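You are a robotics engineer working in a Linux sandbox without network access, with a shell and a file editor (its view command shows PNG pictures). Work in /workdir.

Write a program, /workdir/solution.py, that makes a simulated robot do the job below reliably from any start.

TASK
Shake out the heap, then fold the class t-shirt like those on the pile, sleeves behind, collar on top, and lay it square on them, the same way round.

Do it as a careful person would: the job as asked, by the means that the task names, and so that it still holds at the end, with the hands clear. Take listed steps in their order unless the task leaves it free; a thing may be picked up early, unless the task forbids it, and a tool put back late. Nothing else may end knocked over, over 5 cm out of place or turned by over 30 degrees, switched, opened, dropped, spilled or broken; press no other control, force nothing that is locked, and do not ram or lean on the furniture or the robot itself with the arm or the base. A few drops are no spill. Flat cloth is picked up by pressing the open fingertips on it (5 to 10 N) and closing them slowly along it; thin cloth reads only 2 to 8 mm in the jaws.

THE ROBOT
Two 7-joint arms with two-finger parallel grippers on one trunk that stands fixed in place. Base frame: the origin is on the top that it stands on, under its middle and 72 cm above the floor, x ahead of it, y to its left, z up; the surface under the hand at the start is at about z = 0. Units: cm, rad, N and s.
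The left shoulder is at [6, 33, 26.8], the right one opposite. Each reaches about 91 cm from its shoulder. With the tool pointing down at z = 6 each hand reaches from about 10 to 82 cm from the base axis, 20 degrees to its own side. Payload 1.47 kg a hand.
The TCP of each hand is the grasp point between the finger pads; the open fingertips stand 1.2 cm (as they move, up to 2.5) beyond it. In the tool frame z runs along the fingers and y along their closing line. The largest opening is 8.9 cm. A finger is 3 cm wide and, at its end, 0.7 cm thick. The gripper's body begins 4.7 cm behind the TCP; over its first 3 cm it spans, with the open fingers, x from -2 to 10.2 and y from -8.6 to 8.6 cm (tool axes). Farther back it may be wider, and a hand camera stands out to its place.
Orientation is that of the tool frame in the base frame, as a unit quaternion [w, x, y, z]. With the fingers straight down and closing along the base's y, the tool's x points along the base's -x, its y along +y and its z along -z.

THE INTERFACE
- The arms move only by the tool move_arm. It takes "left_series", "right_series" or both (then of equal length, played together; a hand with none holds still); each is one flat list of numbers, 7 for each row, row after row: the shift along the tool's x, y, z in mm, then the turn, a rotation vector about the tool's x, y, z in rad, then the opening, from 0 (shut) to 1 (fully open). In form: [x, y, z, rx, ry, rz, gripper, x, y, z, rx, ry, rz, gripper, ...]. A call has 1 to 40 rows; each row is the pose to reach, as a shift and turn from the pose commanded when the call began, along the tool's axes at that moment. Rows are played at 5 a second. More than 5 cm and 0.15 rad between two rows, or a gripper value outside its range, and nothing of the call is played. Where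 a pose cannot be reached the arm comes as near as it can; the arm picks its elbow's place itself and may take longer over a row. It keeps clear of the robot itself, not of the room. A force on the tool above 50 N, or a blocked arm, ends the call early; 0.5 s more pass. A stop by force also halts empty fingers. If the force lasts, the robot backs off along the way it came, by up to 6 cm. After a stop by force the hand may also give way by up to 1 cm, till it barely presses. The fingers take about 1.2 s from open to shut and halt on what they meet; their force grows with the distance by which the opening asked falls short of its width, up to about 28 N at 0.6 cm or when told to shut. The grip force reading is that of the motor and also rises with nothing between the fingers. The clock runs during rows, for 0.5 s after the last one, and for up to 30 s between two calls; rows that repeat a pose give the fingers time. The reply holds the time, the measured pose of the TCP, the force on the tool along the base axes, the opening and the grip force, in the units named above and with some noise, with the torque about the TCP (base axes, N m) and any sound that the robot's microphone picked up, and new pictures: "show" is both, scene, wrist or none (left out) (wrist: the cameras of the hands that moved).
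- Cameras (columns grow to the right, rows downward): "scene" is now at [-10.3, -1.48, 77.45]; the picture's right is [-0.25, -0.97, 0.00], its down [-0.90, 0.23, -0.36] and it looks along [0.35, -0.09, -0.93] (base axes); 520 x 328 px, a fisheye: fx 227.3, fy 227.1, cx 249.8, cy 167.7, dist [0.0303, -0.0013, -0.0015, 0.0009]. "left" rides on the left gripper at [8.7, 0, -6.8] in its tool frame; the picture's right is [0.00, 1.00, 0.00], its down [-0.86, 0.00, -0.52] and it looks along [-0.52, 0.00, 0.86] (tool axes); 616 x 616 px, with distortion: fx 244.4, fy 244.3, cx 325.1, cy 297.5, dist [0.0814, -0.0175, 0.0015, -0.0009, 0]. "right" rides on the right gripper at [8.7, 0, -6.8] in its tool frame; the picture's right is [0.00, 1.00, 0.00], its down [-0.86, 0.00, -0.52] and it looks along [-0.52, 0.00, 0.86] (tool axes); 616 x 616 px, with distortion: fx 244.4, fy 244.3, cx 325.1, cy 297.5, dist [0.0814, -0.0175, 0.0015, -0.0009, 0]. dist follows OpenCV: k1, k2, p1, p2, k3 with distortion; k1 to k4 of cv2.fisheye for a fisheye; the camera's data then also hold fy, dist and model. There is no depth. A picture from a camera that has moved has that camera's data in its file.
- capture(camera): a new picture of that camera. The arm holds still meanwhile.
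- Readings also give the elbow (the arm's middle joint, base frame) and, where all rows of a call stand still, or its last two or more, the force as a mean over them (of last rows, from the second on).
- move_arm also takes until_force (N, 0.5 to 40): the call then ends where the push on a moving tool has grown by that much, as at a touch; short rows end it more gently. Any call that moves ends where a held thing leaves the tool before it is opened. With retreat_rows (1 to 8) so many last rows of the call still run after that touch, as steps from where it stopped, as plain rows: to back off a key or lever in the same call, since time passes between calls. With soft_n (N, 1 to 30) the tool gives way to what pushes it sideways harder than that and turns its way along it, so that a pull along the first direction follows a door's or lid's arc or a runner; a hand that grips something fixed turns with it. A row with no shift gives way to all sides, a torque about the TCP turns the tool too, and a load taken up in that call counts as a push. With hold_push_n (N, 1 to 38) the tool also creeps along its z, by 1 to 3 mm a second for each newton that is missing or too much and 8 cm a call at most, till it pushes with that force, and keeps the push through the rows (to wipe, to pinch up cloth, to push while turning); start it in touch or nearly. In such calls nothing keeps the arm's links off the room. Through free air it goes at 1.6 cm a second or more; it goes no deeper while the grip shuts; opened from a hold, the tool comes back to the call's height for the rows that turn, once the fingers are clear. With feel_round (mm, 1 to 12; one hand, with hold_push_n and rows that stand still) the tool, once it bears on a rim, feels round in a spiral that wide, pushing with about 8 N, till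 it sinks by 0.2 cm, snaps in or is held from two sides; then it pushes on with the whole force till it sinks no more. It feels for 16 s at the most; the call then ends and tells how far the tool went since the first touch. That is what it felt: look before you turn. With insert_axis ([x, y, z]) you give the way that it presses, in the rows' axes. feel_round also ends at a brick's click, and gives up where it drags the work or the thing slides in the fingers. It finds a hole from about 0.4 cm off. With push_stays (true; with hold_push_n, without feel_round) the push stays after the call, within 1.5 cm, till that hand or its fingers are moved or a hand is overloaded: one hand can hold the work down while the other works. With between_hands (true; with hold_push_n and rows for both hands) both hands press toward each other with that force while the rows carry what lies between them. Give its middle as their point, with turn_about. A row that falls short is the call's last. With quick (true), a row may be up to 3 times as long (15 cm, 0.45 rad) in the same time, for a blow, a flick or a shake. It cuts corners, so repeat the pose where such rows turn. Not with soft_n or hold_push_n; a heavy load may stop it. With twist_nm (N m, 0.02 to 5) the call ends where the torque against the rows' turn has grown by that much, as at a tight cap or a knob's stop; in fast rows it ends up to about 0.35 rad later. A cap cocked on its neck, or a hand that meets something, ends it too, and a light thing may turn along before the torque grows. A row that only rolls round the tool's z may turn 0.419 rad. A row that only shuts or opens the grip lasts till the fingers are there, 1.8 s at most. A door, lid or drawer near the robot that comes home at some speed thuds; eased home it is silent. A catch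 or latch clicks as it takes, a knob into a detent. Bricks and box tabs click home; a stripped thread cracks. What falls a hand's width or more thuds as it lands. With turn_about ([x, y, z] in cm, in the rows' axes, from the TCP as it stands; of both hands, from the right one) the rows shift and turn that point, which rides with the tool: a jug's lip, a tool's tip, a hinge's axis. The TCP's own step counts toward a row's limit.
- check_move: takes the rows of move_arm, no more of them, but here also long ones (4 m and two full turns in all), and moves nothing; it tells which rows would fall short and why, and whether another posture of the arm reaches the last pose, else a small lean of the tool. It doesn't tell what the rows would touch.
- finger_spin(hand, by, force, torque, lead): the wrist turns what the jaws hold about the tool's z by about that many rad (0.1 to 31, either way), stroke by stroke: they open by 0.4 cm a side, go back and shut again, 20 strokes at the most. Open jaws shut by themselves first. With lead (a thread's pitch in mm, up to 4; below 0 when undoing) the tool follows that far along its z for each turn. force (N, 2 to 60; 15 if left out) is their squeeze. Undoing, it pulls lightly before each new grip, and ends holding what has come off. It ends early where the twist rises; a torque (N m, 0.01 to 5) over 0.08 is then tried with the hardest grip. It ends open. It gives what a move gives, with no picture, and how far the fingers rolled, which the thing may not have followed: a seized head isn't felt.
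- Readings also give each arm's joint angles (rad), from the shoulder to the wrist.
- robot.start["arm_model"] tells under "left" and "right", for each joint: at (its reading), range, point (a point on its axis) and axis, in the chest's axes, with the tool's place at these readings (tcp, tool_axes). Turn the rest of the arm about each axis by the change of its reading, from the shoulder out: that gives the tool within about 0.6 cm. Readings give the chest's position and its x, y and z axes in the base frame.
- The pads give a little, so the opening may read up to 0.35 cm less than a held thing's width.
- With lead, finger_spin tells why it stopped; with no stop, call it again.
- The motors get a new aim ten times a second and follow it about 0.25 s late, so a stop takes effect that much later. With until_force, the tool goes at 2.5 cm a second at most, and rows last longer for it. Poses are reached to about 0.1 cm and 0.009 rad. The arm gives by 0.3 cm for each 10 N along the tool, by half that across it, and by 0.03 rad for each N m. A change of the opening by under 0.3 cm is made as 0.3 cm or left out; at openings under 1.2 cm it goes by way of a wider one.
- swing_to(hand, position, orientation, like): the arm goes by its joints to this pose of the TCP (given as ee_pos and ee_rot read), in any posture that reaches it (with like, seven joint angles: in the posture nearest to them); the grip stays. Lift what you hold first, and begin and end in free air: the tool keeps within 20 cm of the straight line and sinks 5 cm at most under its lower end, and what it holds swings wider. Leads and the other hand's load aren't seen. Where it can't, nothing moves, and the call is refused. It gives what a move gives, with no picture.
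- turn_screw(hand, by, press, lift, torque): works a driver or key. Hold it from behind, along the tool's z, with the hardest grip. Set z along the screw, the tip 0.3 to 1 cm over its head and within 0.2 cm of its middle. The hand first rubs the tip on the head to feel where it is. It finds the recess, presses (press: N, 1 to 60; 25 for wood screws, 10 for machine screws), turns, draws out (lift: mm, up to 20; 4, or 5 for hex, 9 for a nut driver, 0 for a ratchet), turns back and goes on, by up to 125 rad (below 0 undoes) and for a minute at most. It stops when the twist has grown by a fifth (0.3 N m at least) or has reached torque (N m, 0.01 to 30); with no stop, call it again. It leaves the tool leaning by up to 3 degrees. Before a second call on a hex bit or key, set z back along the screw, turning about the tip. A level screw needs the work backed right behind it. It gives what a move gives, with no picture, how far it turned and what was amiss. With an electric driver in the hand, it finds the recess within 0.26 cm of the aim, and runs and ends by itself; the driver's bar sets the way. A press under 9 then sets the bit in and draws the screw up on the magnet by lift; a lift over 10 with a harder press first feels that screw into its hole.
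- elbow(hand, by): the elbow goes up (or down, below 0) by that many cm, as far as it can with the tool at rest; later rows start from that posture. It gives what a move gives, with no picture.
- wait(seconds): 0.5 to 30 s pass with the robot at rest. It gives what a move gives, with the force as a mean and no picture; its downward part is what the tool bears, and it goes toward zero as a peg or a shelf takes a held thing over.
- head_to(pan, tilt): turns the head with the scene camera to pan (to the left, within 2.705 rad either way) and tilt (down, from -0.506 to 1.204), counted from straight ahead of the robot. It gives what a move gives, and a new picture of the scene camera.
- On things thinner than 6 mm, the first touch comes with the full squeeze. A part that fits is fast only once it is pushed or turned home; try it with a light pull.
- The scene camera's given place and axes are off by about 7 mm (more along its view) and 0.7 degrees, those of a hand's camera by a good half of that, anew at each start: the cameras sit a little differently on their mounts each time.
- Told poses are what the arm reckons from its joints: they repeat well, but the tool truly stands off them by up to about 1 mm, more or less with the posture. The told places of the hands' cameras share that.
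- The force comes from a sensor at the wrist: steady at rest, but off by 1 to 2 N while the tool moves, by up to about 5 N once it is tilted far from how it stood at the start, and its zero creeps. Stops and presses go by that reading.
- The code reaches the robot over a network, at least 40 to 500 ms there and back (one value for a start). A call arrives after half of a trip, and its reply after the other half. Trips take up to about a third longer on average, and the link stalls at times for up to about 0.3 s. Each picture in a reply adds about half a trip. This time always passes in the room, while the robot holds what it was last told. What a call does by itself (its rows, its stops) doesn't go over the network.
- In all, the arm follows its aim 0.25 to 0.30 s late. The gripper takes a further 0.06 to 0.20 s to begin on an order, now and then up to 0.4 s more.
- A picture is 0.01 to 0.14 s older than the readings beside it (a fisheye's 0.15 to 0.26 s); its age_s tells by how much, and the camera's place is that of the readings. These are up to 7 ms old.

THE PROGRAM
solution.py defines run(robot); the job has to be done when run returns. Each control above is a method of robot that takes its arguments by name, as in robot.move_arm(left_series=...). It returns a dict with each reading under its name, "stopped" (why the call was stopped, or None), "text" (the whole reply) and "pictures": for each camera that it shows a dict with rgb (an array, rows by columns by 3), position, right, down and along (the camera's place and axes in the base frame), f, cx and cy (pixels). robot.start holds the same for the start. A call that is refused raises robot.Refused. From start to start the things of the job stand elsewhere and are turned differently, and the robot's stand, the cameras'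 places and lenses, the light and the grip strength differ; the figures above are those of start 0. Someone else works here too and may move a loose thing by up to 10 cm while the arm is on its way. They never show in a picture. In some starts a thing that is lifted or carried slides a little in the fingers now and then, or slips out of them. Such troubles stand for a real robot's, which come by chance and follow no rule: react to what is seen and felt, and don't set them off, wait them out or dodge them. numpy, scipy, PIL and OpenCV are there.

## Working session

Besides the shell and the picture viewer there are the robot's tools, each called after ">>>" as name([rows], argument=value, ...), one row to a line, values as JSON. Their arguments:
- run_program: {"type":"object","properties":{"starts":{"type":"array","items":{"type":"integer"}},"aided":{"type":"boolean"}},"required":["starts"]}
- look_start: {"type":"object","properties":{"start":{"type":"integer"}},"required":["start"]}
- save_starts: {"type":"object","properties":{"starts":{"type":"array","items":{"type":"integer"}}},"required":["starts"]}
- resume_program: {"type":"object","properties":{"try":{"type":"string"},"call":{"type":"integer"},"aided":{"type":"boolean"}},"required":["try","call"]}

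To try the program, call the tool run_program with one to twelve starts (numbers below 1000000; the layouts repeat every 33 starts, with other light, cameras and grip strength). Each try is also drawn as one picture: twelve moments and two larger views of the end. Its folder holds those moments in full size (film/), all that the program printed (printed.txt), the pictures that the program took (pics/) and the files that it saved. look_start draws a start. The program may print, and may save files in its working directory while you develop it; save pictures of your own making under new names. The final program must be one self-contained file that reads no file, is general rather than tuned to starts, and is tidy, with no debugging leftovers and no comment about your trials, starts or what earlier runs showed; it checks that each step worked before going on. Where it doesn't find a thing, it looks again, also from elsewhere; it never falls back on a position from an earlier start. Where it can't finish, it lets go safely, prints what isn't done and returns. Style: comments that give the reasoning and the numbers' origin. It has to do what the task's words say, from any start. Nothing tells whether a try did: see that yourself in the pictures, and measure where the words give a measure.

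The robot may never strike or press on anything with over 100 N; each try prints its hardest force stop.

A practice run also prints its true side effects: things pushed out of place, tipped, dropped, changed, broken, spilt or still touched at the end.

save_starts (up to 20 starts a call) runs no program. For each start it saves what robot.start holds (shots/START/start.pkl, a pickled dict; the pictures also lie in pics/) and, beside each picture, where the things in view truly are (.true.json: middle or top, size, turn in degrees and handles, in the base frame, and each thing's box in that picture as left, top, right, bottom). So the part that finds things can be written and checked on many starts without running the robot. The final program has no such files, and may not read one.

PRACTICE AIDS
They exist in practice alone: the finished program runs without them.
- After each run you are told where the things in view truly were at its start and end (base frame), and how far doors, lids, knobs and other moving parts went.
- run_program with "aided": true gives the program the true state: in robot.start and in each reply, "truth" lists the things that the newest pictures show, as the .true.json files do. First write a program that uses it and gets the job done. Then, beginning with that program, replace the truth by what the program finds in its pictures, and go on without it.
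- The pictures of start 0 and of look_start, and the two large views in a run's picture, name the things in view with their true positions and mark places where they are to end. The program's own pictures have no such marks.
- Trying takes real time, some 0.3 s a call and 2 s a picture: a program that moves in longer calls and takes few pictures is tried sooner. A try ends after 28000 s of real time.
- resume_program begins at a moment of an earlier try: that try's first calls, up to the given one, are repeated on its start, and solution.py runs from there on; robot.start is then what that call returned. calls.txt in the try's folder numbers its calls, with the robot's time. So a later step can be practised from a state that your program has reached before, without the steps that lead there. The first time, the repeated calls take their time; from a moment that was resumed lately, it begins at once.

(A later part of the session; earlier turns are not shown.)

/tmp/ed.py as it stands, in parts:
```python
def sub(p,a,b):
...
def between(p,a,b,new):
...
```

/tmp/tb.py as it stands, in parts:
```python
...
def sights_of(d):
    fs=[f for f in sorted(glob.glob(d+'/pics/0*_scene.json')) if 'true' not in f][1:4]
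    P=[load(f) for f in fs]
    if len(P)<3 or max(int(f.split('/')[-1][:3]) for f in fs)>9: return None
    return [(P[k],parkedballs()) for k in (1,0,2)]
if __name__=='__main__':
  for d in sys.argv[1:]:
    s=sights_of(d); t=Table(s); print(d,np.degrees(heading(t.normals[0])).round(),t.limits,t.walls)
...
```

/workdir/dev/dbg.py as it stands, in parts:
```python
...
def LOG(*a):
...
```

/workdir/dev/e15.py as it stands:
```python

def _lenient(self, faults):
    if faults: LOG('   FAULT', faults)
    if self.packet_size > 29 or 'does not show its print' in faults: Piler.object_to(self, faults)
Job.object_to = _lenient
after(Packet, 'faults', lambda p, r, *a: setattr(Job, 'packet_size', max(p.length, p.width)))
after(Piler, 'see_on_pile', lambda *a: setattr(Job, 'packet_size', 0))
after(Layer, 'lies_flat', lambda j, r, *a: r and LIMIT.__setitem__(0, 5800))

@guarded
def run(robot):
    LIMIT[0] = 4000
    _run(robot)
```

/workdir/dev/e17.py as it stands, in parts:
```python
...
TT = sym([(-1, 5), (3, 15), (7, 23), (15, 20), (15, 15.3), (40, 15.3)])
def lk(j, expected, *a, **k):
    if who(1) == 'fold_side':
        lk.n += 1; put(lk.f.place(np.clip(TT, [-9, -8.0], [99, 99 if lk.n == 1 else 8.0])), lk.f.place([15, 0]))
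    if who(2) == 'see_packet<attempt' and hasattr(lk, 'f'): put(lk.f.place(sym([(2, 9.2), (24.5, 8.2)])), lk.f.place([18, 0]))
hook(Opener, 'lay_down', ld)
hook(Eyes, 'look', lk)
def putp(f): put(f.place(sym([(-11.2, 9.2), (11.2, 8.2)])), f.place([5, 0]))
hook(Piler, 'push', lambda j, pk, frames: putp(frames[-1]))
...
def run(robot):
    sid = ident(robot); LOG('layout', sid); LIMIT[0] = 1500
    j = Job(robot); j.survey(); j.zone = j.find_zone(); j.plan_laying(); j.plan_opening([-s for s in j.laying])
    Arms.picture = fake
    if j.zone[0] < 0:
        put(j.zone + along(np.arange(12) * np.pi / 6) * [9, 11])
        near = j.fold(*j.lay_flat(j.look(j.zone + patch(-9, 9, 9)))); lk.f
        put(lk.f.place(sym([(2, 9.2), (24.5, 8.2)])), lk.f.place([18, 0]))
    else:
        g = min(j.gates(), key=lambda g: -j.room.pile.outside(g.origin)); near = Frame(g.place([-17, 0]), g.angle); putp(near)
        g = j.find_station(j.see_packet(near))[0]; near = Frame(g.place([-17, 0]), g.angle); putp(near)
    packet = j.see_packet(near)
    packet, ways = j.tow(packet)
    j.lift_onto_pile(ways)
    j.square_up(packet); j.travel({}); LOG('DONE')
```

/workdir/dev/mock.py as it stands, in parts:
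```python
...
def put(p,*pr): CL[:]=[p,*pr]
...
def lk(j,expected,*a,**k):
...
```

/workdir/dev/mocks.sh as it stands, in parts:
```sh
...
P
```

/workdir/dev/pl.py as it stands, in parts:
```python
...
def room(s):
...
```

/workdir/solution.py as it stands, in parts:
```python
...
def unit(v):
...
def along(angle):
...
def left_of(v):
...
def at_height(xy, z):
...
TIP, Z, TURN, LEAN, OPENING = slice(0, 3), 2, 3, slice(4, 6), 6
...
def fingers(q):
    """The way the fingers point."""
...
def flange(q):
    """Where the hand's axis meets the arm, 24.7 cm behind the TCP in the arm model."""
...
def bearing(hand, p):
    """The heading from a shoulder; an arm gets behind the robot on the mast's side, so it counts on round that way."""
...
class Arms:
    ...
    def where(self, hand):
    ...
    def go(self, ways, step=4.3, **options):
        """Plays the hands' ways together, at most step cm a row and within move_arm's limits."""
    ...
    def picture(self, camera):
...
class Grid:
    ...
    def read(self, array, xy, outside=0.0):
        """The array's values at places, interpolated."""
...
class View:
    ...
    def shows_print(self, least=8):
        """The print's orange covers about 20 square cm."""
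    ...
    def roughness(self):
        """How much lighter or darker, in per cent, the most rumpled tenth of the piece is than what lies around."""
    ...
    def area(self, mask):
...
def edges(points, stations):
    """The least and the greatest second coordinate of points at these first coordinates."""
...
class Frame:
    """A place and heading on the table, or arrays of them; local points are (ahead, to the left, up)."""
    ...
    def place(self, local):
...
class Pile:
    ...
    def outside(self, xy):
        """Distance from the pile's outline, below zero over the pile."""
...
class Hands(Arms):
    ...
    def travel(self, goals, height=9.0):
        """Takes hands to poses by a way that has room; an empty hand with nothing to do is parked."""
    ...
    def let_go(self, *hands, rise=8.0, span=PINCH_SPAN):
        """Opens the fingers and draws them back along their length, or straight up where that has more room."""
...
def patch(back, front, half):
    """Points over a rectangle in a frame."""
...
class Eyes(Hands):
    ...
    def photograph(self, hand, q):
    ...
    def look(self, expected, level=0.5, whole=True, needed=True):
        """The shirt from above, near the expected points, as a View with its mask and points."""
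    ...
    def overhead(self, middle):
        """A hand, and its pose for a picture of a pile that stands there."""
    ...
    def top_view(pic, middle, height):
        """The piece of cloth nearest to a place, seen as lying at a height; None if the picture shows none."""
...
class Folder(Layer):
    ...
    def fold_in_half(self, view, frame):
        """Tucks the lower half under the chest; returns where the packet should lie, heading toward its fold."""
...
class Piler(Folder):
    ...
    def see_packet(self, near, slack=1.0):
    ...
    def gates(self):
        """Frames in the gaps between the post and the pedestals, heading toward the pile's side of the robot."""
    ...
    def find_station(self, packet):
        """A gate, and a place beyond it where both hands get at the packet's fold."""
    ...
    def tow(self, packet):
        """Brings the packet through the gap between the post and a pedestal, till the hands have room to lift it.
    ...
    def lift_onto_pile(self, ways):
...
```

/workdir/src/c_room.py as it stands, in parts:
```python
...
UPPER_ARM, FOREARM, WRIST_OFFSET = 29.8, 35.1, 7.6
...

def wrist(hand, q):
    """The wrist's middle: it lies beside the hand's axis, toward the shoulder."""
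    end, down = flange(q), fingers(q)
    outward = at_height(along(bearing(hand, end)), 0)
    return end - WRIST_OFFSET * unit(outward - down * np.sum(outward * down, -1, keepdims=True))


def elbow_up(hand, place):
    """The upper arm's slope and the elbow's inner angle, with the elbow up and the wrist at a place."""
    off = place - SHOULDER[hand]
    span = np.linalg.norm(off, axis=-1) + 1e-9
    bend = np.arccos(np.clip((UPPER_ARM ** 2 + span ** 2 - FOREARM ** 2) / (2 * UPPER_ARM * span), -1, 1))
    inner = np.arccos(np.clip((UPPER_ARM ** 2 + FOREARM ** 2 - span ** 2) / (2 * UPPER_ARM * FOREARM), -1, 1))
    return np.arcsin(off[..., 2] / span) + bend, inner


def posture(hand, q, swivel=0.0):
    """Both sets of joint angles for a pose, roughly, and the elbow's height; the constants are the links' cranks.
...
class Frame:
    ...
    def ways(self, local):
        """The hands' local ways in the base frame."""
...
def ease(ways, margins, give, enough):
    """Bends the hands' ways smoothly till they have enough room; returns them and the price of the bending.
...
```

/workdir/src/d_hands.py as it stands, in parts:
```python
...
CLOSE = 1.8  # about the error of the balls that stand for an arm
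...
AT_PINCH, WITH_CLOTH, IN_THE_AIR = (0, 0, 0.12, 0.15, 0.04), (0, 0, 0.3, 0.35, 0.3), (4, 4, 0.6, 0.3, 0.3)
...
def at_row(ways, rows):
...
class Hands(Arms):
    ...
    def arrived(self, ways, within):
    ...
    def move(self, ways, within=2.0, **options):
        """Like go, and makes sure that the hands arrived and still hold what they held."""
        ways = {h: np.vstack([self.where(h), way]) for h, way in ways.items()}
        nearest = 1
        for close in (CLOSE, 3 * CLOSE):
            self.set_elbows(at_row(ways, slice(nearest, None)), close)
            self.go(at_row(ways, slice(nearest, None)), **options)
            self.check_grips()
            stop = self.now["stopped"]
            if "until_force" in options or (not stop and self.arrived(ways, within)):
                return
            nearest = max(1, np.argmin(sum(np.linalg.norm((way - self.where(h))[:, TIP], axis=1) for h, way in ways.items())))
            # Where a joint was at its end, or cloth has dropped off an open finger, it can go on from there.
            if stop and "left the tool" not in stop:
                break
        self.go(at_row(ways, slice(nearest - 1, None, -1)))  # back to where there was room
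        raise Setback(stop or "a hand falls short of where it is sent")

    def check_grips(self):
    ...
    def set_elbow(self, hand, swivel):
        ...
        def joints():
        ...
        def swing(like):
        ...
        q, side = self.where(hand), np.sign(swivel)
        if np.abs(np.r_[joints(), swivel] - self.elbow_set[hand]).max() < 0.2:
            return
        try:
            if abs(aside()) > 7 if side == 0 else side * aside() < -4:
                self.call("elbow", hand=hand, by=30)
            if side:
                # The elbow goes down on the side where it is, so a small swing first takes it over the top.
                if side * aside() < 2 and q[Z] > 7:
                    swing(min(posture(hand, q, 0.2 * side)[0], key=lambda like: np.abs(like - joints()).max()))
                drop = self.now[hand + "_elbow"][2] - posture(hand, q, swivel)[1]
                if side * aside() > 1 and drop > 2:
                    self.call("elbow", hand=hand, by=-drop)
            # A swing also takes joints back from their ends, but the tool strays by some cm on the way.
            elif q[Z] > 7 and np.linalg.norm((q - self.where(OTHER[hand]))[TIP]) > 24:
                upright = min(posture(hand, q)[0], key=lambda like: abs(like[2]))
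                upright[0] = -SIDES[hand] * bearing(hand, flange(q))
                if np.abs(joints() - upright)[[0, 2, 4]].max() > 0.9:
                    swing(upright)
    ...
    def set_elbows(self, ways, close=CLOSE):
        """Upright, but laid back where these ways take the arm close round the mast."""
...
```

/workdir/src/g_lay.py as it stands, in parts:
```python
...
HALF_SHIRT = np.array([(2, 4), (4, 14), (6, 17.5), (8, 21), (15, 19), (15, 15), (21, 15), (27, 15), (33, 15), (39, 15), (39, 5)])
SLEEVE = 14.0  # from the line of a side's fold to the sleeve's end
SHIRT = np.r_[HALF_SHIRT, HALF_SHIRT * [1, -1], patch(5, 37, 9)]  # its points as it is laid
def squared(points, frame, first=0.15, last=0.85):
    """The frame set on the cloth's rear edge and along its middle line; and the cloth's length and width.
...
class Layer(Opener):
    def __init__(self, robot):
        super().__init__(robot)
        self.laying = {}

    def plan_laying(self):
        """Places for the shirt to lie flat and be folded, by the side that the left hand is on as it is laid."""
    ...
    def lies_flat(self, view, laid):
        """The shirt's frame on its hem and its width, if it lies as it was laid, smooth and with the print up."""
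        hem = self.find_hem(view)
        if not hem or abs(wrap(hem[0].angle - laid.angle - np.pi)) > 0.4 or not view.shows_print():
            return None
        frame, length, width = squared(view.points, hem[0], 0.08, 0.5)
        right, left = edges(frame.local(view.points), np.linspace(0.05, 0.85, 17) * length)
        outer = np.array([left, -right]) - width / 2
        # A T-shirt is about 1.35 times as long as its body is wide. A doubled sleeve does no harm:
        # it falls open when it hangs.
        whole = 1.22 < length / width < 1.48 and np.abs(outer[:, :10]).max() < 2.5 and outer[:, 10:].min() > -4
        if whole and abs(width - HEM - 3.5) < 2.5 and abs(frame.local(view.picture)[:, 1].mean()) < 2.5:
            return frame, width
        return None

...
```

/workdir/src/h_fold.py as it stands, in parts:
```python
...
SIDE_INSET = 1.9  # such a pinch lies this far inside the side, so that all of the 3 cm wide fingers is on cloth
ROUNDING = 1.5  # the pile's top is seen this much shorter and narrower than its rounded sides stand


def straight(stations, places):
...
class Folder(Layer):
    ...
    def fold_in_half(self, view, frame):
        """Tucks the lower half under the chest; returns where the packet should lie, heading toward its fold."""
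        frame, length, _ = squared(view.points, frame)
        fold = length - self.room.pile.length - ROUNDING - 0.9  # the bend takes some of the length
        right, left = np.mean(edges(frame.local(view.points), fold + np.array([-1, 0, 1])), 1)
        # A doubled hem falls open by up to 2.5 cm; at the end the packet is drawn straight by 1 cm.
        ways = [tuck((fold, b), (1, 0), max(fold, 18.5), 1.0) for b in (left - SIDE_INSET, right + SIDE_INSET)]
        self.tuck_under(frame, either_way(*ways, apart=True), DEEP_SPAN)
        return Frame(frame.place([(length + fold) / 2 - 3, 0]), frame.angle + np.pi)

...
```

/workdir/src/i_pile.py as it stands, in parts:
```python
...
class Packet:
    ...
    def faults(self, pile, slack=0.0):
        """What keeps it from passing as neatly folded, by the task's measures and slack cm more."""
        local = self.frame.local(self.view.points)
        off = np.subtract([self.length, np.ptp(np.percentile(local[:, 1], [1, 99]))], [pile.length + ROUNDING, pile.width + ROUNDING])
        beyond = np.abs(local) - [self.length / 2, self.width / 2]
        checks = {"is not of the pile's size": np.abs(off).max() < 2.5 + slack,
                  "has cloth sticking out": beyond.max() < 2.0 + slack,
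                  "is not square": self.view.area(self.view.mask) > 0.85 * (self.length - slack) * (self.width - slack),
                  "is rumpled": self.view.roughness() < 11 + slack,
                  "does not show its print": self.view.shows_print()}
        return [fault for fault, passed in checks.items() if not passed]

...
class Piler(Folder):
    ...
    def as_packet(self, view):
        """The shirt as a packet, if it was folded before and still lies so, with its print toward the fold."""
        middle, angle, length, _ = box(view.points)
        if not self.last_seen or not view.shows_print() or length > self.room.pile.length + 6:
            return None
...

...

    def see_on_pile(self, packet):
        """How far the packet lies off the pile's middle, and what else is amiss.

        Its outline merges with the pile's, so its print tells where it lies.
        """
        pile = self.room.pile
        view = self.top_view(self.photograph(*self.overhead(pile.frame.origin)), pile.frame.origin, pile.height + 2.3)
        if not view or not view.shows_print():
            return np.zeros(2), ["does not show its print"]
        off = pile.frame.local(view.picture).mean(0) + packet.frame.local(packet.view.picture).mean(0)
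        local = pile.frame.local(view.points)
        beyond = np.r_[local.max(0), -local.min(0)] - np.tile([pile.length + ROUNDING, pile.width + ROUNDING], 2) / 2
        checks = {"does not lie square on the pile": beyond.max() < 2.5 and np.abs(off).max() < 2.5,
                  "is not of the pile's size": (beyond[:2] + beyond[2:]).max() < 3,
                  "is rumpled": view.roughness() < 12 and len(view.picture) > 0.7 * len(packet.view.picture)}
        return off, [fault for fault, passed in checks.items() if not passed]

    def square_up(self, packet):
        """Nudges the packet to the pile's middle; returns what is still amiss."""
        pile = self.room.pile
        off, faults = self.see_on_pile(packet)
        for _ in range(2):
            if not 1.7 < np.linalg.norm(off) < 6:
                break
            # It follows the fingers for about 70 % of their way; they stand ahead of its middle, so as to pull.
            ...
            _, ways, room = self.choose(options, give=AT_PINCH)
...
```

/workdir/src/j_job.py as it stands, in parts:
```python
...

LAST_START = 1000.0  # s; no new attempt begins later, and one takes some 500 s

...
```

```bash
cd /workdir; python3 - <<'P'
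import sys; sys.path.insert(0,'/tmp')
from ed import *
between('c_room.py','def wrist(hand, q):','def elbow_up','''def wrist(hand, q):
    """The wrist's middle: it lies beside the hand's axis toward the shoulder, and swivels round it as the hand leans aside."""
    end, down = flange(q), fingers(q)
    angle = bearing(hand, end)
    ahead, aside = (np.sum(q[..., LEAN] * way, -1) for way in (along(angle), left_of(along(angle))))
    # The straighter the hand stands on the forearm, the farther it swivels.
    pitch = sum(elbow_up(hand, end - at_height(WRIST_OFFSET * along(angle), 0))) - 1.72 - ahead
    outward = at_height(along(angle - 0.7 * np.arctan2(aside, np.sin(np.clip(pitch, 0.2, np.pi / 2)))), 0)
    return end - WRIST_OFFSET * unit(outward - down * np.sum(outward * down, -1, keepdims=True))


''')
between('d_hands.py','        nearest = 1\n','        self.go(at_row(ways, slice(nearest - 1','''        rest = at_row(ways, slice(1, None))
        for close in (CLOSE, 3 * CLOSE):
            self.set_elbows(rest, close)
            self.go(rest, **options)
            self.check_grips()
            stop = self.now["stopped"]
            if "until_force" in options or (not stop and self.arrived(ways, within)):
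                return
            nearest = max(1, np.argmin(sum(np.linalg.norm((way - self.where(h))[:, TIP], axis=1) for h, way in ways.items())))
            # Where cloth has dropped off an open finger, it can go on from there; where an arm was short of room,
            # it can with the elbow set anew and the hands leant farther out of each other's way.
            if stop and "left the tool" not in stop:
                break
            rest = at_row(ways, slice(nearest, None))
            if not stop and self.holding >= set(ways):
                rest = ease(rest, self.margins, np.divide(WITH_CLOTH, 2), 2 * CLOSE)[0]
''')
sub('d_hands.py','''                if side * aside() < 2 and q[Z] > 7:
                    swing(min(posture(hand, q, 0.2 * side)[0], key=lambda like: np.abs(like - joints()).max()))
''','''                for angle in (0.2, 0.45):
                    if side * aside() < 2 and q[Z] > 7:
                        swing(min(posture(hand, q, angle * side)[0], key=lambda like: np.abs(like - joints()).max()))
''')
sub('h_fold.py','''        fold = length - self.room.pile.length - ROUNDING - 0.9  # the bend takes some of the length
''','''        fold = length - self.room.pile.length - ROUNDING - SHORTENING
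''')
sub('h_fold.py','''than its rounded sides stand
''','''than its rounded sides stand
SHORTENING = 1.9  # hanging by its fold on the way to the pile, the packet draws this much more cloth into the bend
''')
sub('i_pile.py','''        off = np.subtract([self.length, np.ptp(np.percentile(local[:, 1], [1, 99]))], [pile.length + ROUNDING, pile.width + ROUNDING])
''','''        # It gets shorter as it is lifted, and its sides fall open to the pile's full width.
        off = np.subtract([self.length - SHORTENING - ROUNDING, self.width], [pile.length, pile.width])
''')
sub('i_pile.py','np.abs(off).max() < 2.5 + slack,','np.abs(off).max() < 2.3 + slack,')
sub('i_pile.py','length > self.room.pile.length + 6','length > self.room.pile.length + 7')
between('i_pile.py','    def see_on_pile','    def square_up','''    def see_on_pile(self, packet):
        """How far the packet lies off the pile's middle, and what else is amiss."""
        pile = self.room.pile
        pic, level = self.photograph(*self.overhead(pile.frame.origin)), pile.height + 1.6
        view = self.top_view(pic, pile.frame.origin, level)
        if not view or not view.shows_print():
            return np.zeros(2), ["does not show its print"]
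        # Its outline lies higher at the fold than at the collar, by 0.6 cm in 10.
        eye, local = pile.frame.local(pic["position"]), pile.frame.local(view.points)
        local = eye + (local - eye) * (1 + 0.06 * local[:, :1] / (pic["position"][2] - level))
        low, high = np.percentile(local, [0.5, 99.5], axis=0)
        # Where it leaves the pile bare, its outline merges with the pile's; so its print has an equal say.
        by_print = pile.frame.local(view.picture).mean(0) + packet.frame.local(packet.view.picture).mean(0)
        off, size = ((low + high) / 2 + by_print) / 2, np.array([pile.length, pile.width]) + ROUNDING
        neck = edges(local[:, ::-1], (low + high)[1] / 2 + np.arange(-3, 4))[1].min()
        # The task allows 2.5 cm; 0.3 cm of that is left for the error of the picture.
        checks = {"does not lie square on the pile": np.abs([low + size / 2, high - size / 2, off]).max() < 2.2,
                  "is not of the pile's size": np.abs(high - low - size).max() < 2.2,
                  "is not square": view.area(view.mask) > 0.87 * np.prod(high - low) and neck > high[0] - 1.8,
                  "is rumpled": view.roughness() < 12 and len(view.picture) > 0.7 * len(packet.view.picture)}
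        return off, [fault for fault, passed in checks.items() if not passed]

''')
sub('i_pile.py','''            if not 1.7 < np.linalg.norm(off) < 6:
''','''            if not (0.8 if faults else 1.5) < np.abs(off).max() < 6:
''')
between('g_lay.py','''        # A T-shirt is about 1.35''','''            return frame, width
''','''        # A doubled sleeve does no harm: it falls open when it hangs. A pleat in the body makes it shorter or narrower;
        # the more often it has been laid, the more of that is put up with.
        whole = np.abs(outer[:, :10]).max() < 2.5 and outer[:, 10:].min() > -4
        smooth = np.abs(np.subtract([length, width], BODY)).max() < min(0.8 + 0.6 * self.lays, 3.0)
        if whole and smooth and abs(frame.local(view.picture)[:, 1].mean()) < 2.5:
''')
sub('g_lay.py','''SLEEVE = 14.0''','''BODY = (41.9, 31.8)  # the shirt's length, and its width below the sleeves
SLEEVE = 14.0''')
sub('g_lay.py','''        self.laying = {}

''','''        self.laying, self.lays = {}, 0

''')
sub('g_lay.py','''            return None
        frame, length, width = squared(view.points, hem[0], 0.08, 0.5)
''','''            return None
        self.lays += 1
        frame, length, width = squared(view.points, hem[0], 0.08, 0.5)
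''')
sub('j_job.py','LAST_START = 1000.0','LAST_START = 1200.0')
P
cat src/*.py dev/dbg.py dev/e17.py > solution.py; python3 -c "import ast;ast.parse(open('solution.py').read())"; cat /tmp/tb.py; sed -n 1,200p dev/mock.py | head -80
```

```text
import sys,glob,json,pickle,cv2,numpy as np
exec(''.join(open(f).read() for f in sorted(glob.glob('/workdir/src/*.py'))))
def load(f):
    p=json.load(open(f)); p={k:(np.array(v,float) if isinstance(v,list) else v) for k,v in p.items()}; p['rgb']=cv2.imread(f[:-5]+'.png')[...,::-1].copy(); return p
def parkedballs(back=()):
    out=[]
    for h in HANDS:
        a=SIDES[h]*.2; q=pose(at_height(SHOULDER[h][:2]+24*along(a),43),a,opening=3); out.append(arm_balls(h,q)+[0,0,0,1.5])
    return np.concatenate(out+[MAST_BALLS[MAST_BALLS[:,2]<58]])
def sights_of(d):
    fs=[f for f in sorted(glob.glob(d+'/pics/0*_scene.json')) if 'true' not in f][1:4]
    P=[load(f) for f in fs]
    if len(P)<3 or max(int(f.split('/')[-1][:3]) for f in fs)>9: return None
    return [(P[k],parkedballs()) for k in (1,0,2)]
if __name__=='__main__':
  for d in sys.argv[1:]:
    s=sights_of(d); t=Table(s); print(d,np.degrees(heading(t.normals[0])).round(),t.limits,t.walls)
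    view=View(s,(0,0),height=3.0,half=84.,cell=.5)
    for p in view.pieces(): pts=view.grid.xy[p]; print(pts.mean(0),len(pts)/4,t.inside(pts.mean(0)))
import sys,pickle,os,json,re,glob,time
# mock.py layout [pile x,y,deg] [k=v ...]: the geometry of a run, with cloth that does what it should
S=int(sys.argv[1]); tag=sys.argv[1]; os.makedirs(f'/tmp/mock{tag}',exist_ok=True)
code=open('/workdir/solution.py').read(); os.chdir(f'/tmp/mock{tag}'); os.system('rm -f *')
exec(code)
VAR=dict(a.split('=') for a in sys.argv[2:] if '=' in a)
tabs=pickle.load(open('/workdir/dev/tabs.pkl','rb'))
for f in glob.glob('/workdir/runs/0*/state.pkl'):
    n=int(f.split('start')[1].split('/')[0])%33
    if n not in tabs: tabs[n]=pickle.load(open(f,'rb'))['table']
for n in (8,9): tabs.setdefault(n,tabs[13])
PILES={1:(-26.7,-18,-47),3:(-20,-16.3,-70),4:(-18.4,-13.7,-25),5:(-19.7,-14.2,-74),6:(-24.7,-9.8,-30),8:(-22.3,-9.5,-12),9:(-20.2,-7.3,-39),10:(-23.4,-3.1,-66),12:(-19.3,-10.6,-15),13:(-21.6,-9.3,-33),15:(-16.3,-10.3,-51)}
for f in glob.glob(f'/workdir/shots/{S}/pics/*.true.json'):
    for t in json.load(open(f))['things']:
        if 'folded' in t['name']: PILES[S]=(*t.get('centre',t.get('middle'))[:2],t['yaw']+90)
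for f in glob.glob('/workdir/runs/01[89]*/state.pkl'):
    o,a=pickle.load(open(f,'rb'))['pile'][:2]; PILES[int(f.split('start')[1].split('/')[0])]=(*o,np.degrees(a))
famA=S in (0,2,7,11,14,28)
P=PILES.get(S,(-23,-8,-45)); P=[eval(a) for a in sys.argv[2:] if ',' in a][0] if any(',' in a for a in sys.argv[2:]) else P
PF=Frame(P[:2],np.radians(P[2]))
CL=[np.array([43,-38.] if famA else [20,2.])+along(np.arange(12)*np.pi/6)*[9,11]]
def inside(poly,xy):
    g=Grid((0,0),100,.25); im=np.zeros(g.xy.shape[:2],'u1'); cv2.fillPoly(im,[np.round((poly-g.corner)/.25)[:,::-1].astype('i4')],1); i=np.clip(((xy-g.corner)/.25).astype(int),0,799); return im[i[...,0],i[...,1]]>0
class Rob:
    class Refused(Exception): pass
    def __init__(s):
        s.start=pickle.load(open(f'/workdir/shots/{S}/start.pkl','rb')); s.now=dict(s.start); s.a=Arms(s); s.turn={h:s.a.where(h)[TURN] for h in HANDS}; s.t0=time.process_time(); s.T=0
    def reply(s,dt): s.T+=dt; s.now=dict(s.now,t=s.T+time.process_time()-s.t0,stopped=None,text=''); return s.now
    def move_arm(s,show=None,quick=False,**k):
        s.a.now=s.now; s.now=dict(s.now)
        for h in HANDS:
            if h+'_series' not in k: continue
            rows=np.reshape(k[h+'_series'],(-1,7)); p,ax=s.a.measured(h); lim=3 if quick else 1
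            d=np.diff(np.r_[np.zeros((1,7)),rows],axis=0); assert np.linalg.norm(d[:,:3],axis=1).max()<=50*lim and len(rows)<=40
            prev=Rotation.identity()
            for r in rows:
                R=Rotation.from_rotvec(r[3:6]); assert (prev.inv()*R).magnitude()<=.15*lim,(prev.inv()*R).magnitude(); prev=R
                A=ax@R.as_matrix(); lean=unit(A[:2,2])*np.arccos(min(1,-A[2,2])); up=Rotation.from_rotvec(at_height(left_of(lean),0)).as_matrix()@A
                s.turn[h]+=wrap(heading(up[:,0])-s.turn[h]); q=p+ax@r[:3]/10; b=bearing(h,q-24.7*A[:,2])
                if abs(s.turn[h]-b)>3.05 and s.T>4: LOG('!! roll',h,s.turn[h]-b)
            x,y,z,w=Rotation.from_matrix(A).as_quat(); s.now[h+'_ee_pos']=list(q); s.now[h+'_ee_rot']=[w,x,y,z]; s.now[h+'_grip_width']=round(max(rows[-1,6]*8.9,.4),1)
            s.now[h+'_joint angles']=[-b*SIDES[h]]+[0]*5+[(s.turn[h]-b)*SIDES[h]]
        return s.reply(len(rows)*.2+.8)
    def check_move(s,**k): return {'text':'every row is in reach','every row is in reach':1}
    def swing_to(s,**k): return s.reply(1)
    def wait(s,seconds): return s.reply(seconds)
    def head_to(s,**k): return s.reply(2)
    def capture(s,camera):
        t=time.process_time()
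        s.a.now=s.now; p,ax=s.a.measured(camera); pic=dict(s.start['pictures'][camera]); pic.update(position=p+ax@[8.7,0,-6.8],right=ax@[0,1,0],down=ax@unit([-.86,0,-.52]),along=ax@unit([-.52,0,.86]),dist=[0]*5)
        v,u=np.mgrid[:616,:616].astype('f4'); rays=pic['along']+((u-pic['cx'])/pic['f'])[...,None]*pic['right']+((v-pic['cy'])/pic['fy'])[...,None]*pic['down']
        hit=lambda z:(pic['position']+rays*((z-pic['position'][2])/np.minimum(rays[...,2:],-.05)))[...,:2]
        im=np.zeros((616,616,3),'u1')+np.array([190,150,85],'u1'); im[inside(CL[0],hit(.8))]=(45,100,80)
        if len(CL)>1: im[np.linalg.norm(hit(.8)-CL[1],axis=-1)<3]=(210,130,40)
        l=PF.local(hit(5.8)); im[(abs(l[...,0])<10.9)&(abs(l[...,1])<9)]=(45,100,80); im[(abs(l[...,0]+5)<3)&(abs(l[...,1])<4)]=(210,130,40)
        pic['rgb']=im; s.t0+=time.process_time()-t; return dict(s.reply(.4),pictures={camera:pic})
Hands.set_elbow=lambda *a:None
def sym(p): p=np.array(p,float); return np.r_[p,p[::-1]*[1,-1]]
def tinit(self,v): self.__dict__.update(tabs[S])
Table.__init__=tinit
Eyes.cloth_on_table=lambda self,s:[Grid(CL[0].mean(0),8,1).xy.reshape(-1,2)[::2]]+[PF.place(patch(-11,11,9)).repeat(9,0)]*(not self.room.pile)
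def hook(cls,name,f):
    o=getattr(cls,name)
    def wrapper(self,*a,**k): f(self,*a,**k); return o(self,*a,**k)
    setattr(cls,name,wrapper)
def put(p,*pr): CL[:]=[p,*pr]
hook(Opener,'draw_out',lambda j,h,w:put(j.drawing[h].place(sym([(-5,1),(5,7),(30,2)]))))
cnt=[0]; FACE=['face' not in VAR]
def ld(j,ways,frame):
    if who(2).endswith('<spread'):
        cnt[0]+=1; put(frame.place(sym([(0,15),(21,15),(25,22),(29,20)]) if cnt[0]>1 else np.array([(1,8),(22,22),(27,20),(27,-20),(22,-22)])))
        if cnt[0]==1 and 'pr' in VAR: CL.append(frame.place([18,0]))
    else:
        lk.k=getattr(lk,'k',0)+1; put(frame.place(T),*[frame.place([15,0])]*('face' not in VAR or lk.k>1)); lk.f=frame; lk.n=0
T=sym([(-1,5),(3,15),(7,23),(15,20),(15,15.3),(40,15.3)])
def lk(j,expected,*a,**k):
    if who(1)=='fold_side':
        lk.n+=1; put(lk.f.place(np.clip(T,[-9,-8.0],[99,99 if lk.n==1 else 8.0])),lk.f.place([15,0]))
    if who(2)=='see_packet<attempt': put(lk.f.place(sym([(2,9.8),(24.5,8.5)])),lk.f.place([18,0]))
hook(Opener,'lay_down',ld)
```

```bash
cd /workdir; cp solution.py /tmp/sol_e17.py; cat src/*.py dev/dbg.py /tmp/dbgm.py dev/e15.py > solution.py; sed -i 's/(24.5,8.5)\])),lk.f.place(\[18,0\]))/(26,8.5)])),lk.f.place([18,0]))/' dev/mock.py; sed -n 80,120p dev/mock.py; time W=700 bash dev/mocks.sh 18 25 5 22 0 7
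```

```text
hook(Opener,'lay_down',ld)
hook(Eyes,'look',lk)
hook(Piler,'push',lambda j,pk,frames:put(frames[-1].place(sym([(-11.2,9.8),(11.2,8.5)])),frames[-1].place([5,0])))
def t3(j,ways): j.slung=ways; put(np.array([(90,90),(91,90),(90,91.)]))
hook(Piler,'lift_onto_pile',t3)
Job.has_time=lambda j:j.now['t']<100
_hbt=Eyes.height_by_touch
Eyes.height_by_touch=lambda j,p:(_hbt(j,p),5.8)[1]
ident=lambda r:S
PUSH=[]
hook(Eyes,'survey',lambda j:globals().__setitem__('J',j))
after(Hands,'choose',lambda j,r,*a:who(1)=='push' and PUSH.extend(r[1].values()))
run(Rob())
if 'J' in globals():
    H=300; g=Grid((0,0) if famA else (8,-2),62,124/H); t=J.room.table; im=np.full(g.xy.shape[:2]+(3,),60,'u1')
    im[t.inside(g.xy)>0]=(110,170,210); im[t.from_walls(g.xy)+3<0]=(200,200,200); im[J.room.pile.outside(g.xy)<0]=(80,130,30)
    PX=lambda p:tuple(int(v) for v in ((np.asarray(p)[:2]-g.corner)/g.cell)[::-1])
    for h in HANDS: cv2.circle(im,PX(SHOULDER[h]),int(6.5/g.cell),(255,255,255),-1)
    cv2.circle(im,PX((0,0)),int(4.3/g.cell),(0,0,0),-1)
    poly=lambda p,c,cl=True:cv2.polylines(im,[np.array([PX(q) for q in p])],cl,c,1)
    poly(PF.place([(0,0),(11,0)]),(0,0,0))
    for s,(f,_) in J.laying.items(): poly(f.place(T),(255,0,0) if s>0 else (0,0,255))
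    for s,f in J.spreading.items(): poly(f.place(sym([(0,15),(21,15),(25,22),(29,20)])),(0,255,255) if s>0 else (255,255,0))
    for w in PUSH:
        for q in w[::3]: poly(Frame(q[:2],q[3]).place(sym([(-10.7,9.4),(10.7,9.4)])),(0,90,0))
    if hasattr(J,'slung'):
        for h,w in J.slung.items():
            for q in w: poly([q[:2],flange(q)[:2]],(255,0,255) if h=='left' else (255,255,255))
    im=np.ascontiguousarray(im[::-1,::-1]); cv2.putText(im,tag,(2,14),0,.5,(0,0,255),2); cv2.imwrite('plan.png',im)
== 18 bf 1: -0.7 -1: -0.3;bf 1: 1.2 -1: 0.4;final L-1: 31,22 -105 L1: 19,-23 48 S1: 22,-15 51 S-1: 41,-16 138; sleeves -1; hem [1]; station -3.6,15.0 174; stwhy slide 1.1 firm 0.7,9.8 pile 6.1; [('lspan', -0.3), ('rbelow', 1.9), ('rmastH', -0.3), ('rmastA', -0.4), ('arms', 0.7), ('arms', 0.7)]; [('lspan', -0.3), ('rbelow', 1.8), ('rmastH', -1.3), ('rmastA', -0.4), ('arms', 1.1), ('arms', 1.1)]; FAULT ["is not of the pile's size"]; T3 lr 55 -0.2 0.12; why T3 [(0, 'lspan', -0.2)] {'left': '-11.0,22.2,0.6,-4.4,0.0,0.0', 'right': '-12.3,9.3,0.6,4.3,0.1,0.0'}; FAULT ["is not of the pile's size"];SAYS Not done: the folded shirt is not of the pile's size.; 140 t=308.3 c=20]
== 25 bf 1: -2.1 -1: -2.1;bf 1: -1.4 -1: -0.6;final L1: 15,-23 42 L-1: 30,19 -108 S-1: 36,-16 141 S1: 18,-18 54; why take_sleeves [(0, 'arms', -7.2)] {'left': '28.9,-19.7,0.1,0.7,-0.0,-0.1', 'right': '29.4,15.3,0.1,-1.1,-0.1,0.1'}; sleeves -1; hem [1]; station -6.4,16.2 168; stwhy slide 3.1 firm 3.6,11.1 pile 9.4; [('lspan', 0.5), ('rmastA', 1.5), ('arms', 0.5), ('arms', 0.5)]; [('lspan', 0.5), ('rmastA', 1.5), ('arms', 0.9), ('arms', 0.9)]; FAULT ["is not of the pile's size"]; T3 lr 42 1.1 0.09; FAULT ["is not of the pile's size"];SAYS Not done: the folded shirt is not of the pile's size.; 139 t=304.3 c=20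]
== 5 bf 1: -0.3 -1: -0.1;bf 1: 1.8 -1: 0.9;final L-1: 32,-21 108 L1: 18,-21 51 S1: 23,-14 51 S-1: 44,5 -153; sleeves -1; hem [1]; station -3.6,15.0 174; stwhy slide 1.8 firm 1.4,10.2 pile 8.5; [('lspan', -0.2), ('rmastH', -0.1), ('rmastA', -0.3), ('arms', 0.4), ('arms', 0.4)]; [('lspan', -0.2), ('rmastH', -1.1), ('rmastA', -0.3), ('arms', 0.7), ('arms', 0.7)]; FAULT ["is not of the pile's size"]; T3 lr 61 -1.3 0.19; why T3 [(0, 'rmastA', -1.3)] {'left': '-11.0,22.2,0.6,-2.5,0.1,0.0', 'right': '-12.3,9.3,0.6,4.4,0.1,0.2'}; FAULT ["is not of the pile's size"];SAYS Not done: the folded shirt is not of the pile's size.; 140 t=311.9 c=21]
== 22 bf 1: -0.6 -1: -0.2;bf 1: -0.7 -1: 0.2;final L-1: 32,21 -108 L1: 19,-22 51 S-1: 42,-8 150 S1: 23,-12 51; why take_sleeves [(0, 'arms', -6.5)] {'left': '35.6,-12.7,0.1,0.9,-0.0,-0.1', 'right': '30.6,21.8,0.1,-0.9,-0.1,0.1'}; sleeves -1; hem [1]; station -6.4,16.2 171; stwhy slide 2.8 firm 2.4,10.7 pile 2.3; [('lspan', 1.0), ('rbelow', 1.4), ('rmastA', 1.5), ('arms', 0.6), ('arms', 0.6)]; [('lspan', 1.0), ('rbelow', 1.8), ('rmastH', 1.9), ('rmastA', 1.5), ('arms', 1.0), ('arms', 1.0)]; FAULT ["is not of the pile's size"]; T3 lr 50 0.8 0.09; FAULT ["is not of the pile's size"];SAYS Not done: the folded shirt is not of the pile's size.; 142 t=315.1 c=22]
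== 0 bf 1: 1.0 -1: -0.1;bf 1: 3.0 -1: 3.5;final L1: -55,16 -12 L-1: -18,1 153 S-1: -20,5 141 S1: -51,18 -3; why take_sleeves [(0, 'arms', -2.4)] {'left': '-27.1,1.3,0.1,-2.4,0.2,0.2', 'right': '-26.6,36.5,0.1,2.0,-0.2,0.3'}; sleeves -1; hem [1]; station 10.6,11.9 -12; stwhy slide 2.1 firm 21.6,9.7 pile 4.6; [('lbelow', 1.7), ('arms', -8.8), ('arms', -8.8)]; [('arms', -8.8), ('arms', -8.8)]; T3 lr 18 1.0 0.08; FAULT ["is not of the pile's size"];SAYS Not done: the folded shirt is not of the pile's size.; 136 t=298.9 c=22]
== 7 bf 1: 0.7 -1: -0.5;bf 1: 3.0 -1: 3.1;final L1: -54,16 -12 L-1: -17,1 153 S-1: -20,5 141 S1: -50,19 -6; why take_sleeves [(0, 'arms', -2.4)] {'left': '-27.1,1.3,0.1,-2.4,0.2,0.2', 'right': '-26.6,36.5,0.1,2.0,-0.2,0.3'}; sleeves -1; hem [1]; station 10.6,11.9 -12; stwhy slide 2.1 firm 20.4,8.7 pile 3.1; [('lbelow', 1.4), ('arms', -8.8), ('arms', -8.8)]; [('lbelow', 1.7), ('arms', -8.8), ('arms', -8.8)]; FAULT ["is not of the pile's size"]; FAULT ["is not of the pile's size"]; T3 lr 6 1.1 0.04; FAULT ["is not of the pile's size"];SAYS Not done: the folded shirt is not of the pile's size.; 136 t=298.1 c=21]
real	1m4.921s
user	2m1.506s
sys	0m5.940s
```

```bash
cd /workdir; sed -i 's/(-11.2,9.8),(11.2,8.5)/(-12.2,9.4),(12.2,8.3)/; s/(2,9.8),(26,8.5)/(1,9.4),(25.4,8.3)/' dev/mock.py
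python3 - <<'P'
s=open('/workdir/dev/e17.py').read()
s=s.replace('(-11.2, 9.2), (11.2, 8.2)','(-12.2, 9.2), (12.2, 8.2)').replace('(2, 9.2), (24.5, 8.2)','(1, 9.2), (25.4, 8.2)')
i=s.index('    if j.zone[0] < 0:')
s=s[:i]+'''    j.object_to = lambda f: None
    for side, (f, _) in sorted(j.laying.items())[:1]:
        lk.f = f; put(f.place(np.clip(TT, [-9, -8.0], [99, 8.0])), f.place([15, 0]))
        view = j.look(f.place(patch(0, 40, 10)))
        try: j.fold_in_half(view, Frame(f.place([40, 0]), f.angle + np.pi))
        except Setback as e: LOG('SETBACK', e); j.let_go(*j.holding)
    g = min(j.gates(), key=lambda g: -j.room.pile.outside(g.origin)); near = Frame(g.place([-17, 0]), g.angle); putp(near)
    g = j.find_station(j.see_packet(near))[0]; near = Frame(g.place([-17, 0]), g.angle); putp(near)
    packet = j.see_packet(near)
    packet, ways = j.tow(packet)
    j.lift_onto_pile(ways)
    j.travel({}); LOG('DONE')
'''
open('/workdir/dev/e18.py','w').write(s)
P
cat src/*.py dev/dbg.py dev/e18.py > solution.py
```

```text
(no output)
```

>>> run_program(starts=[150,157,137,154,133,145])

```text
start 150: the program ran to its end; ended at 183 s after 79 calls; force stops 0; side effects: none; picture: runs/030_start150/film.png
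truly, at the start (base frame, cm): teal class t-shirt middle [26.2, 10.6, 3.2], its own corners (two of the hem, then the upper outer ends) [[21.4, 16.9, 0.1], [26.2, 11.4, 0.1], [20.9, 1.0, 0.1], [29.5, 19.5, 0.1]], the middle of its top edge [29.1, 2.4, 0.5], 21% lying open
truly, at the end (base frame, cm): teal class t-shirt middle [26.2, 10.5, 3.1], its own corners (two of the hem, then the upper outer ends) [[21.4, 16.9, 0.1], [26.1, 11.3, 0.1], [20.9, 0.3, 0.1], [29.5, 19.5, 0.1]], the middle of its top edge [29.2, 2.3, 0.5], 21% lying open; folded class t-shirt middle [-20.2, -10.5, 5.2], turned -137.0 degrees

start 157: the program ran to its end; ended at 204 s after 89 calls; force stops 0; side effects: none; picture: runs/030_start157/film.png
truly, at the start (base frame, cm): teal class t-shirt middle [21.9, 6.9, 3.2], its own corners (two of the hem, then the upper outer ends) [[15.8, 11.9, 0.1], [21.7, 7.6, 0.1], [18.9, -3.8, 0.1], [23.0, 16.3, 0.1]], the middle of its top edge [26.6, -0.5, 0.5], 21% lying open
truly, at the end (base frame, cm): teal class t-shirt middle [20.8, 7.3, 2.4], its own corners (two of the hem, then the upper outer ends) [[13.5, 12.1, 0.2], [20.6, 6.7, 0.2], [18.7, -4.0, 0.1], [22.6, 16.6, 0.1]], the middle of its top edge [26.8, -0.9, 0.6], 24% lying open; folded class t-shirt middle [-25.2, -8.1, 5.2], turned -119.0 degrees

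start 137: the program ran to its end; ended at 180 s after 80 calls; force stops 0; side effects: none; picture: runs/030_start137/film.png
truly, at the start (base frame, cm): teal class t-shirt middle [26.0, 4.0, 3.2], its own corners (two of the hem, then the upper outer ends) [[21.2, 10.3, 0.1], [26.0, 4.8, 0.1], [20.6, -5.6, 0.1], [29.3, 12.9, 0.1]], the middle of its top edge [28.9, -4.2, 0.5], 21% lying open
truly, at the end (base frame, cm): teal class t-shirt middle [25.9, 7.1, 2.3], its own corners (two of the hem, then the upper outer ends) [[17.4, 14.1, 0.4], [20.7, 8.1, 0.2], [22.1, 2.0, 0.1], [30.7, 16.3, 0.1]], the middle of its top edge [22.2, 6.6, 0.2], 23% lying open; folded class t-shirt middle [-19.7, -14.2, 5.2], turned -164.0 degrees; folded class t-shirt middle [-19.6, -13.9, 3.1], turned -163.0 degrees

start 154: the program ran to its end; ended at 156 s after 69 calls; force stops 0; side effects: none; picture: runs/030_start154/film.png
truly, at the start (base frame, cm): teal class t-shirt middle [24.8, 13.1, 3.2], its own corners (two of the hem, then the upper outer ends) [[17.8, 16.8, 0.1], [24.4, 13.7, 0.1], [23.9, 2.1, 0.1], [24.1, 22.5, 0.1]], the middle of its top edge [30.8, 6.8, 0.5], 20% lying open
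truly, at the end (base frame, cm): teal class t-shirt middle [24.1, 12.8, 2.7], its own corners (two of the hem, then the upper outer ends) [[17.7, 16.8, 0.1], [23.5, 12.2, 0.2], [24.0, 2.0, 0.1], [23.8, 22.6, 0.1]], the middle of its top edge [30.8, 6.8, 0.5], 22% lying open; folded class t-shirt middle [-21.8, -6.2, 5.2], turned -156.0 degrees

start 133: the program ran to its end; ended at 197 s after 76 calls; force stops 0; side effects: none; picture: runs/030_start133/film.png
truly, at the start (base frame, cm): teal class t-shirt middle [20.2, 1.6, 3.2], its own corners (two of the hem, then the upper outer ends) [[14.1, 6.7, 0.1], [20.0, 2.3, 0.1], [17.2, -9.0, 0.1], [21.4, 11.0, 0.1]], the middle of its top edge [24.9, -5.7, 0.5], 21% lying open
truly, at the end (base frame, cm): teal class t-shirt middle [19.9, 2.1, 2.1], its own corners (two of the hem, then the upper outer ends) [[12.4, 10.0, 0.2], [17.8, -2.0, 0.6], [18.5, -1.8, 0.4], [20.2, 16.4, 0.1]], the middle of its top edge [23.8, 2.1, 0.1], 28% lying open; folded class t-shirt middle [-26.2, -18.1, 5.2], turned -139.0 degrees; folded class t-shirt middle [-26.4, -18.4, 3.1], turned -138.0 degrees

start 145: the program ran to its end; ended at 190 s after 85 calls; force stops 0; side effects: none; picture: runs/030_start145/film.png
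truly, at the start (base frame, cm): teal class t-shirt middle [29.5, 9.0, 3.2], its own corners (two of the hem, then the upper outer ends) [[26.2, 16.2, 0.1], [29.6, 9.7, 0.1], [22.1, 0.8, 0.1], [34.7, 16.9, 0.1]], the middle of its top edge [30.5, 0.3, 0.5], 21% lying open
truly, at the end (base frame, cm): teal class t-shirt middle [31.1, 8.6, 2.8], its own corners (two of the hem, then the upper outer ends) [[26.4, 16.1, 0.1], [29.3, 9.3, 0.1], [30.9, 2.2, 2.7], [35.3, 16.0, 0.1]], the middle of its top edge [29.3, -1.6, 0.4], 19% lying open; folded class t-shirt middle [-22.0, -9.8, 5.2], turned -122.0 degrees
```

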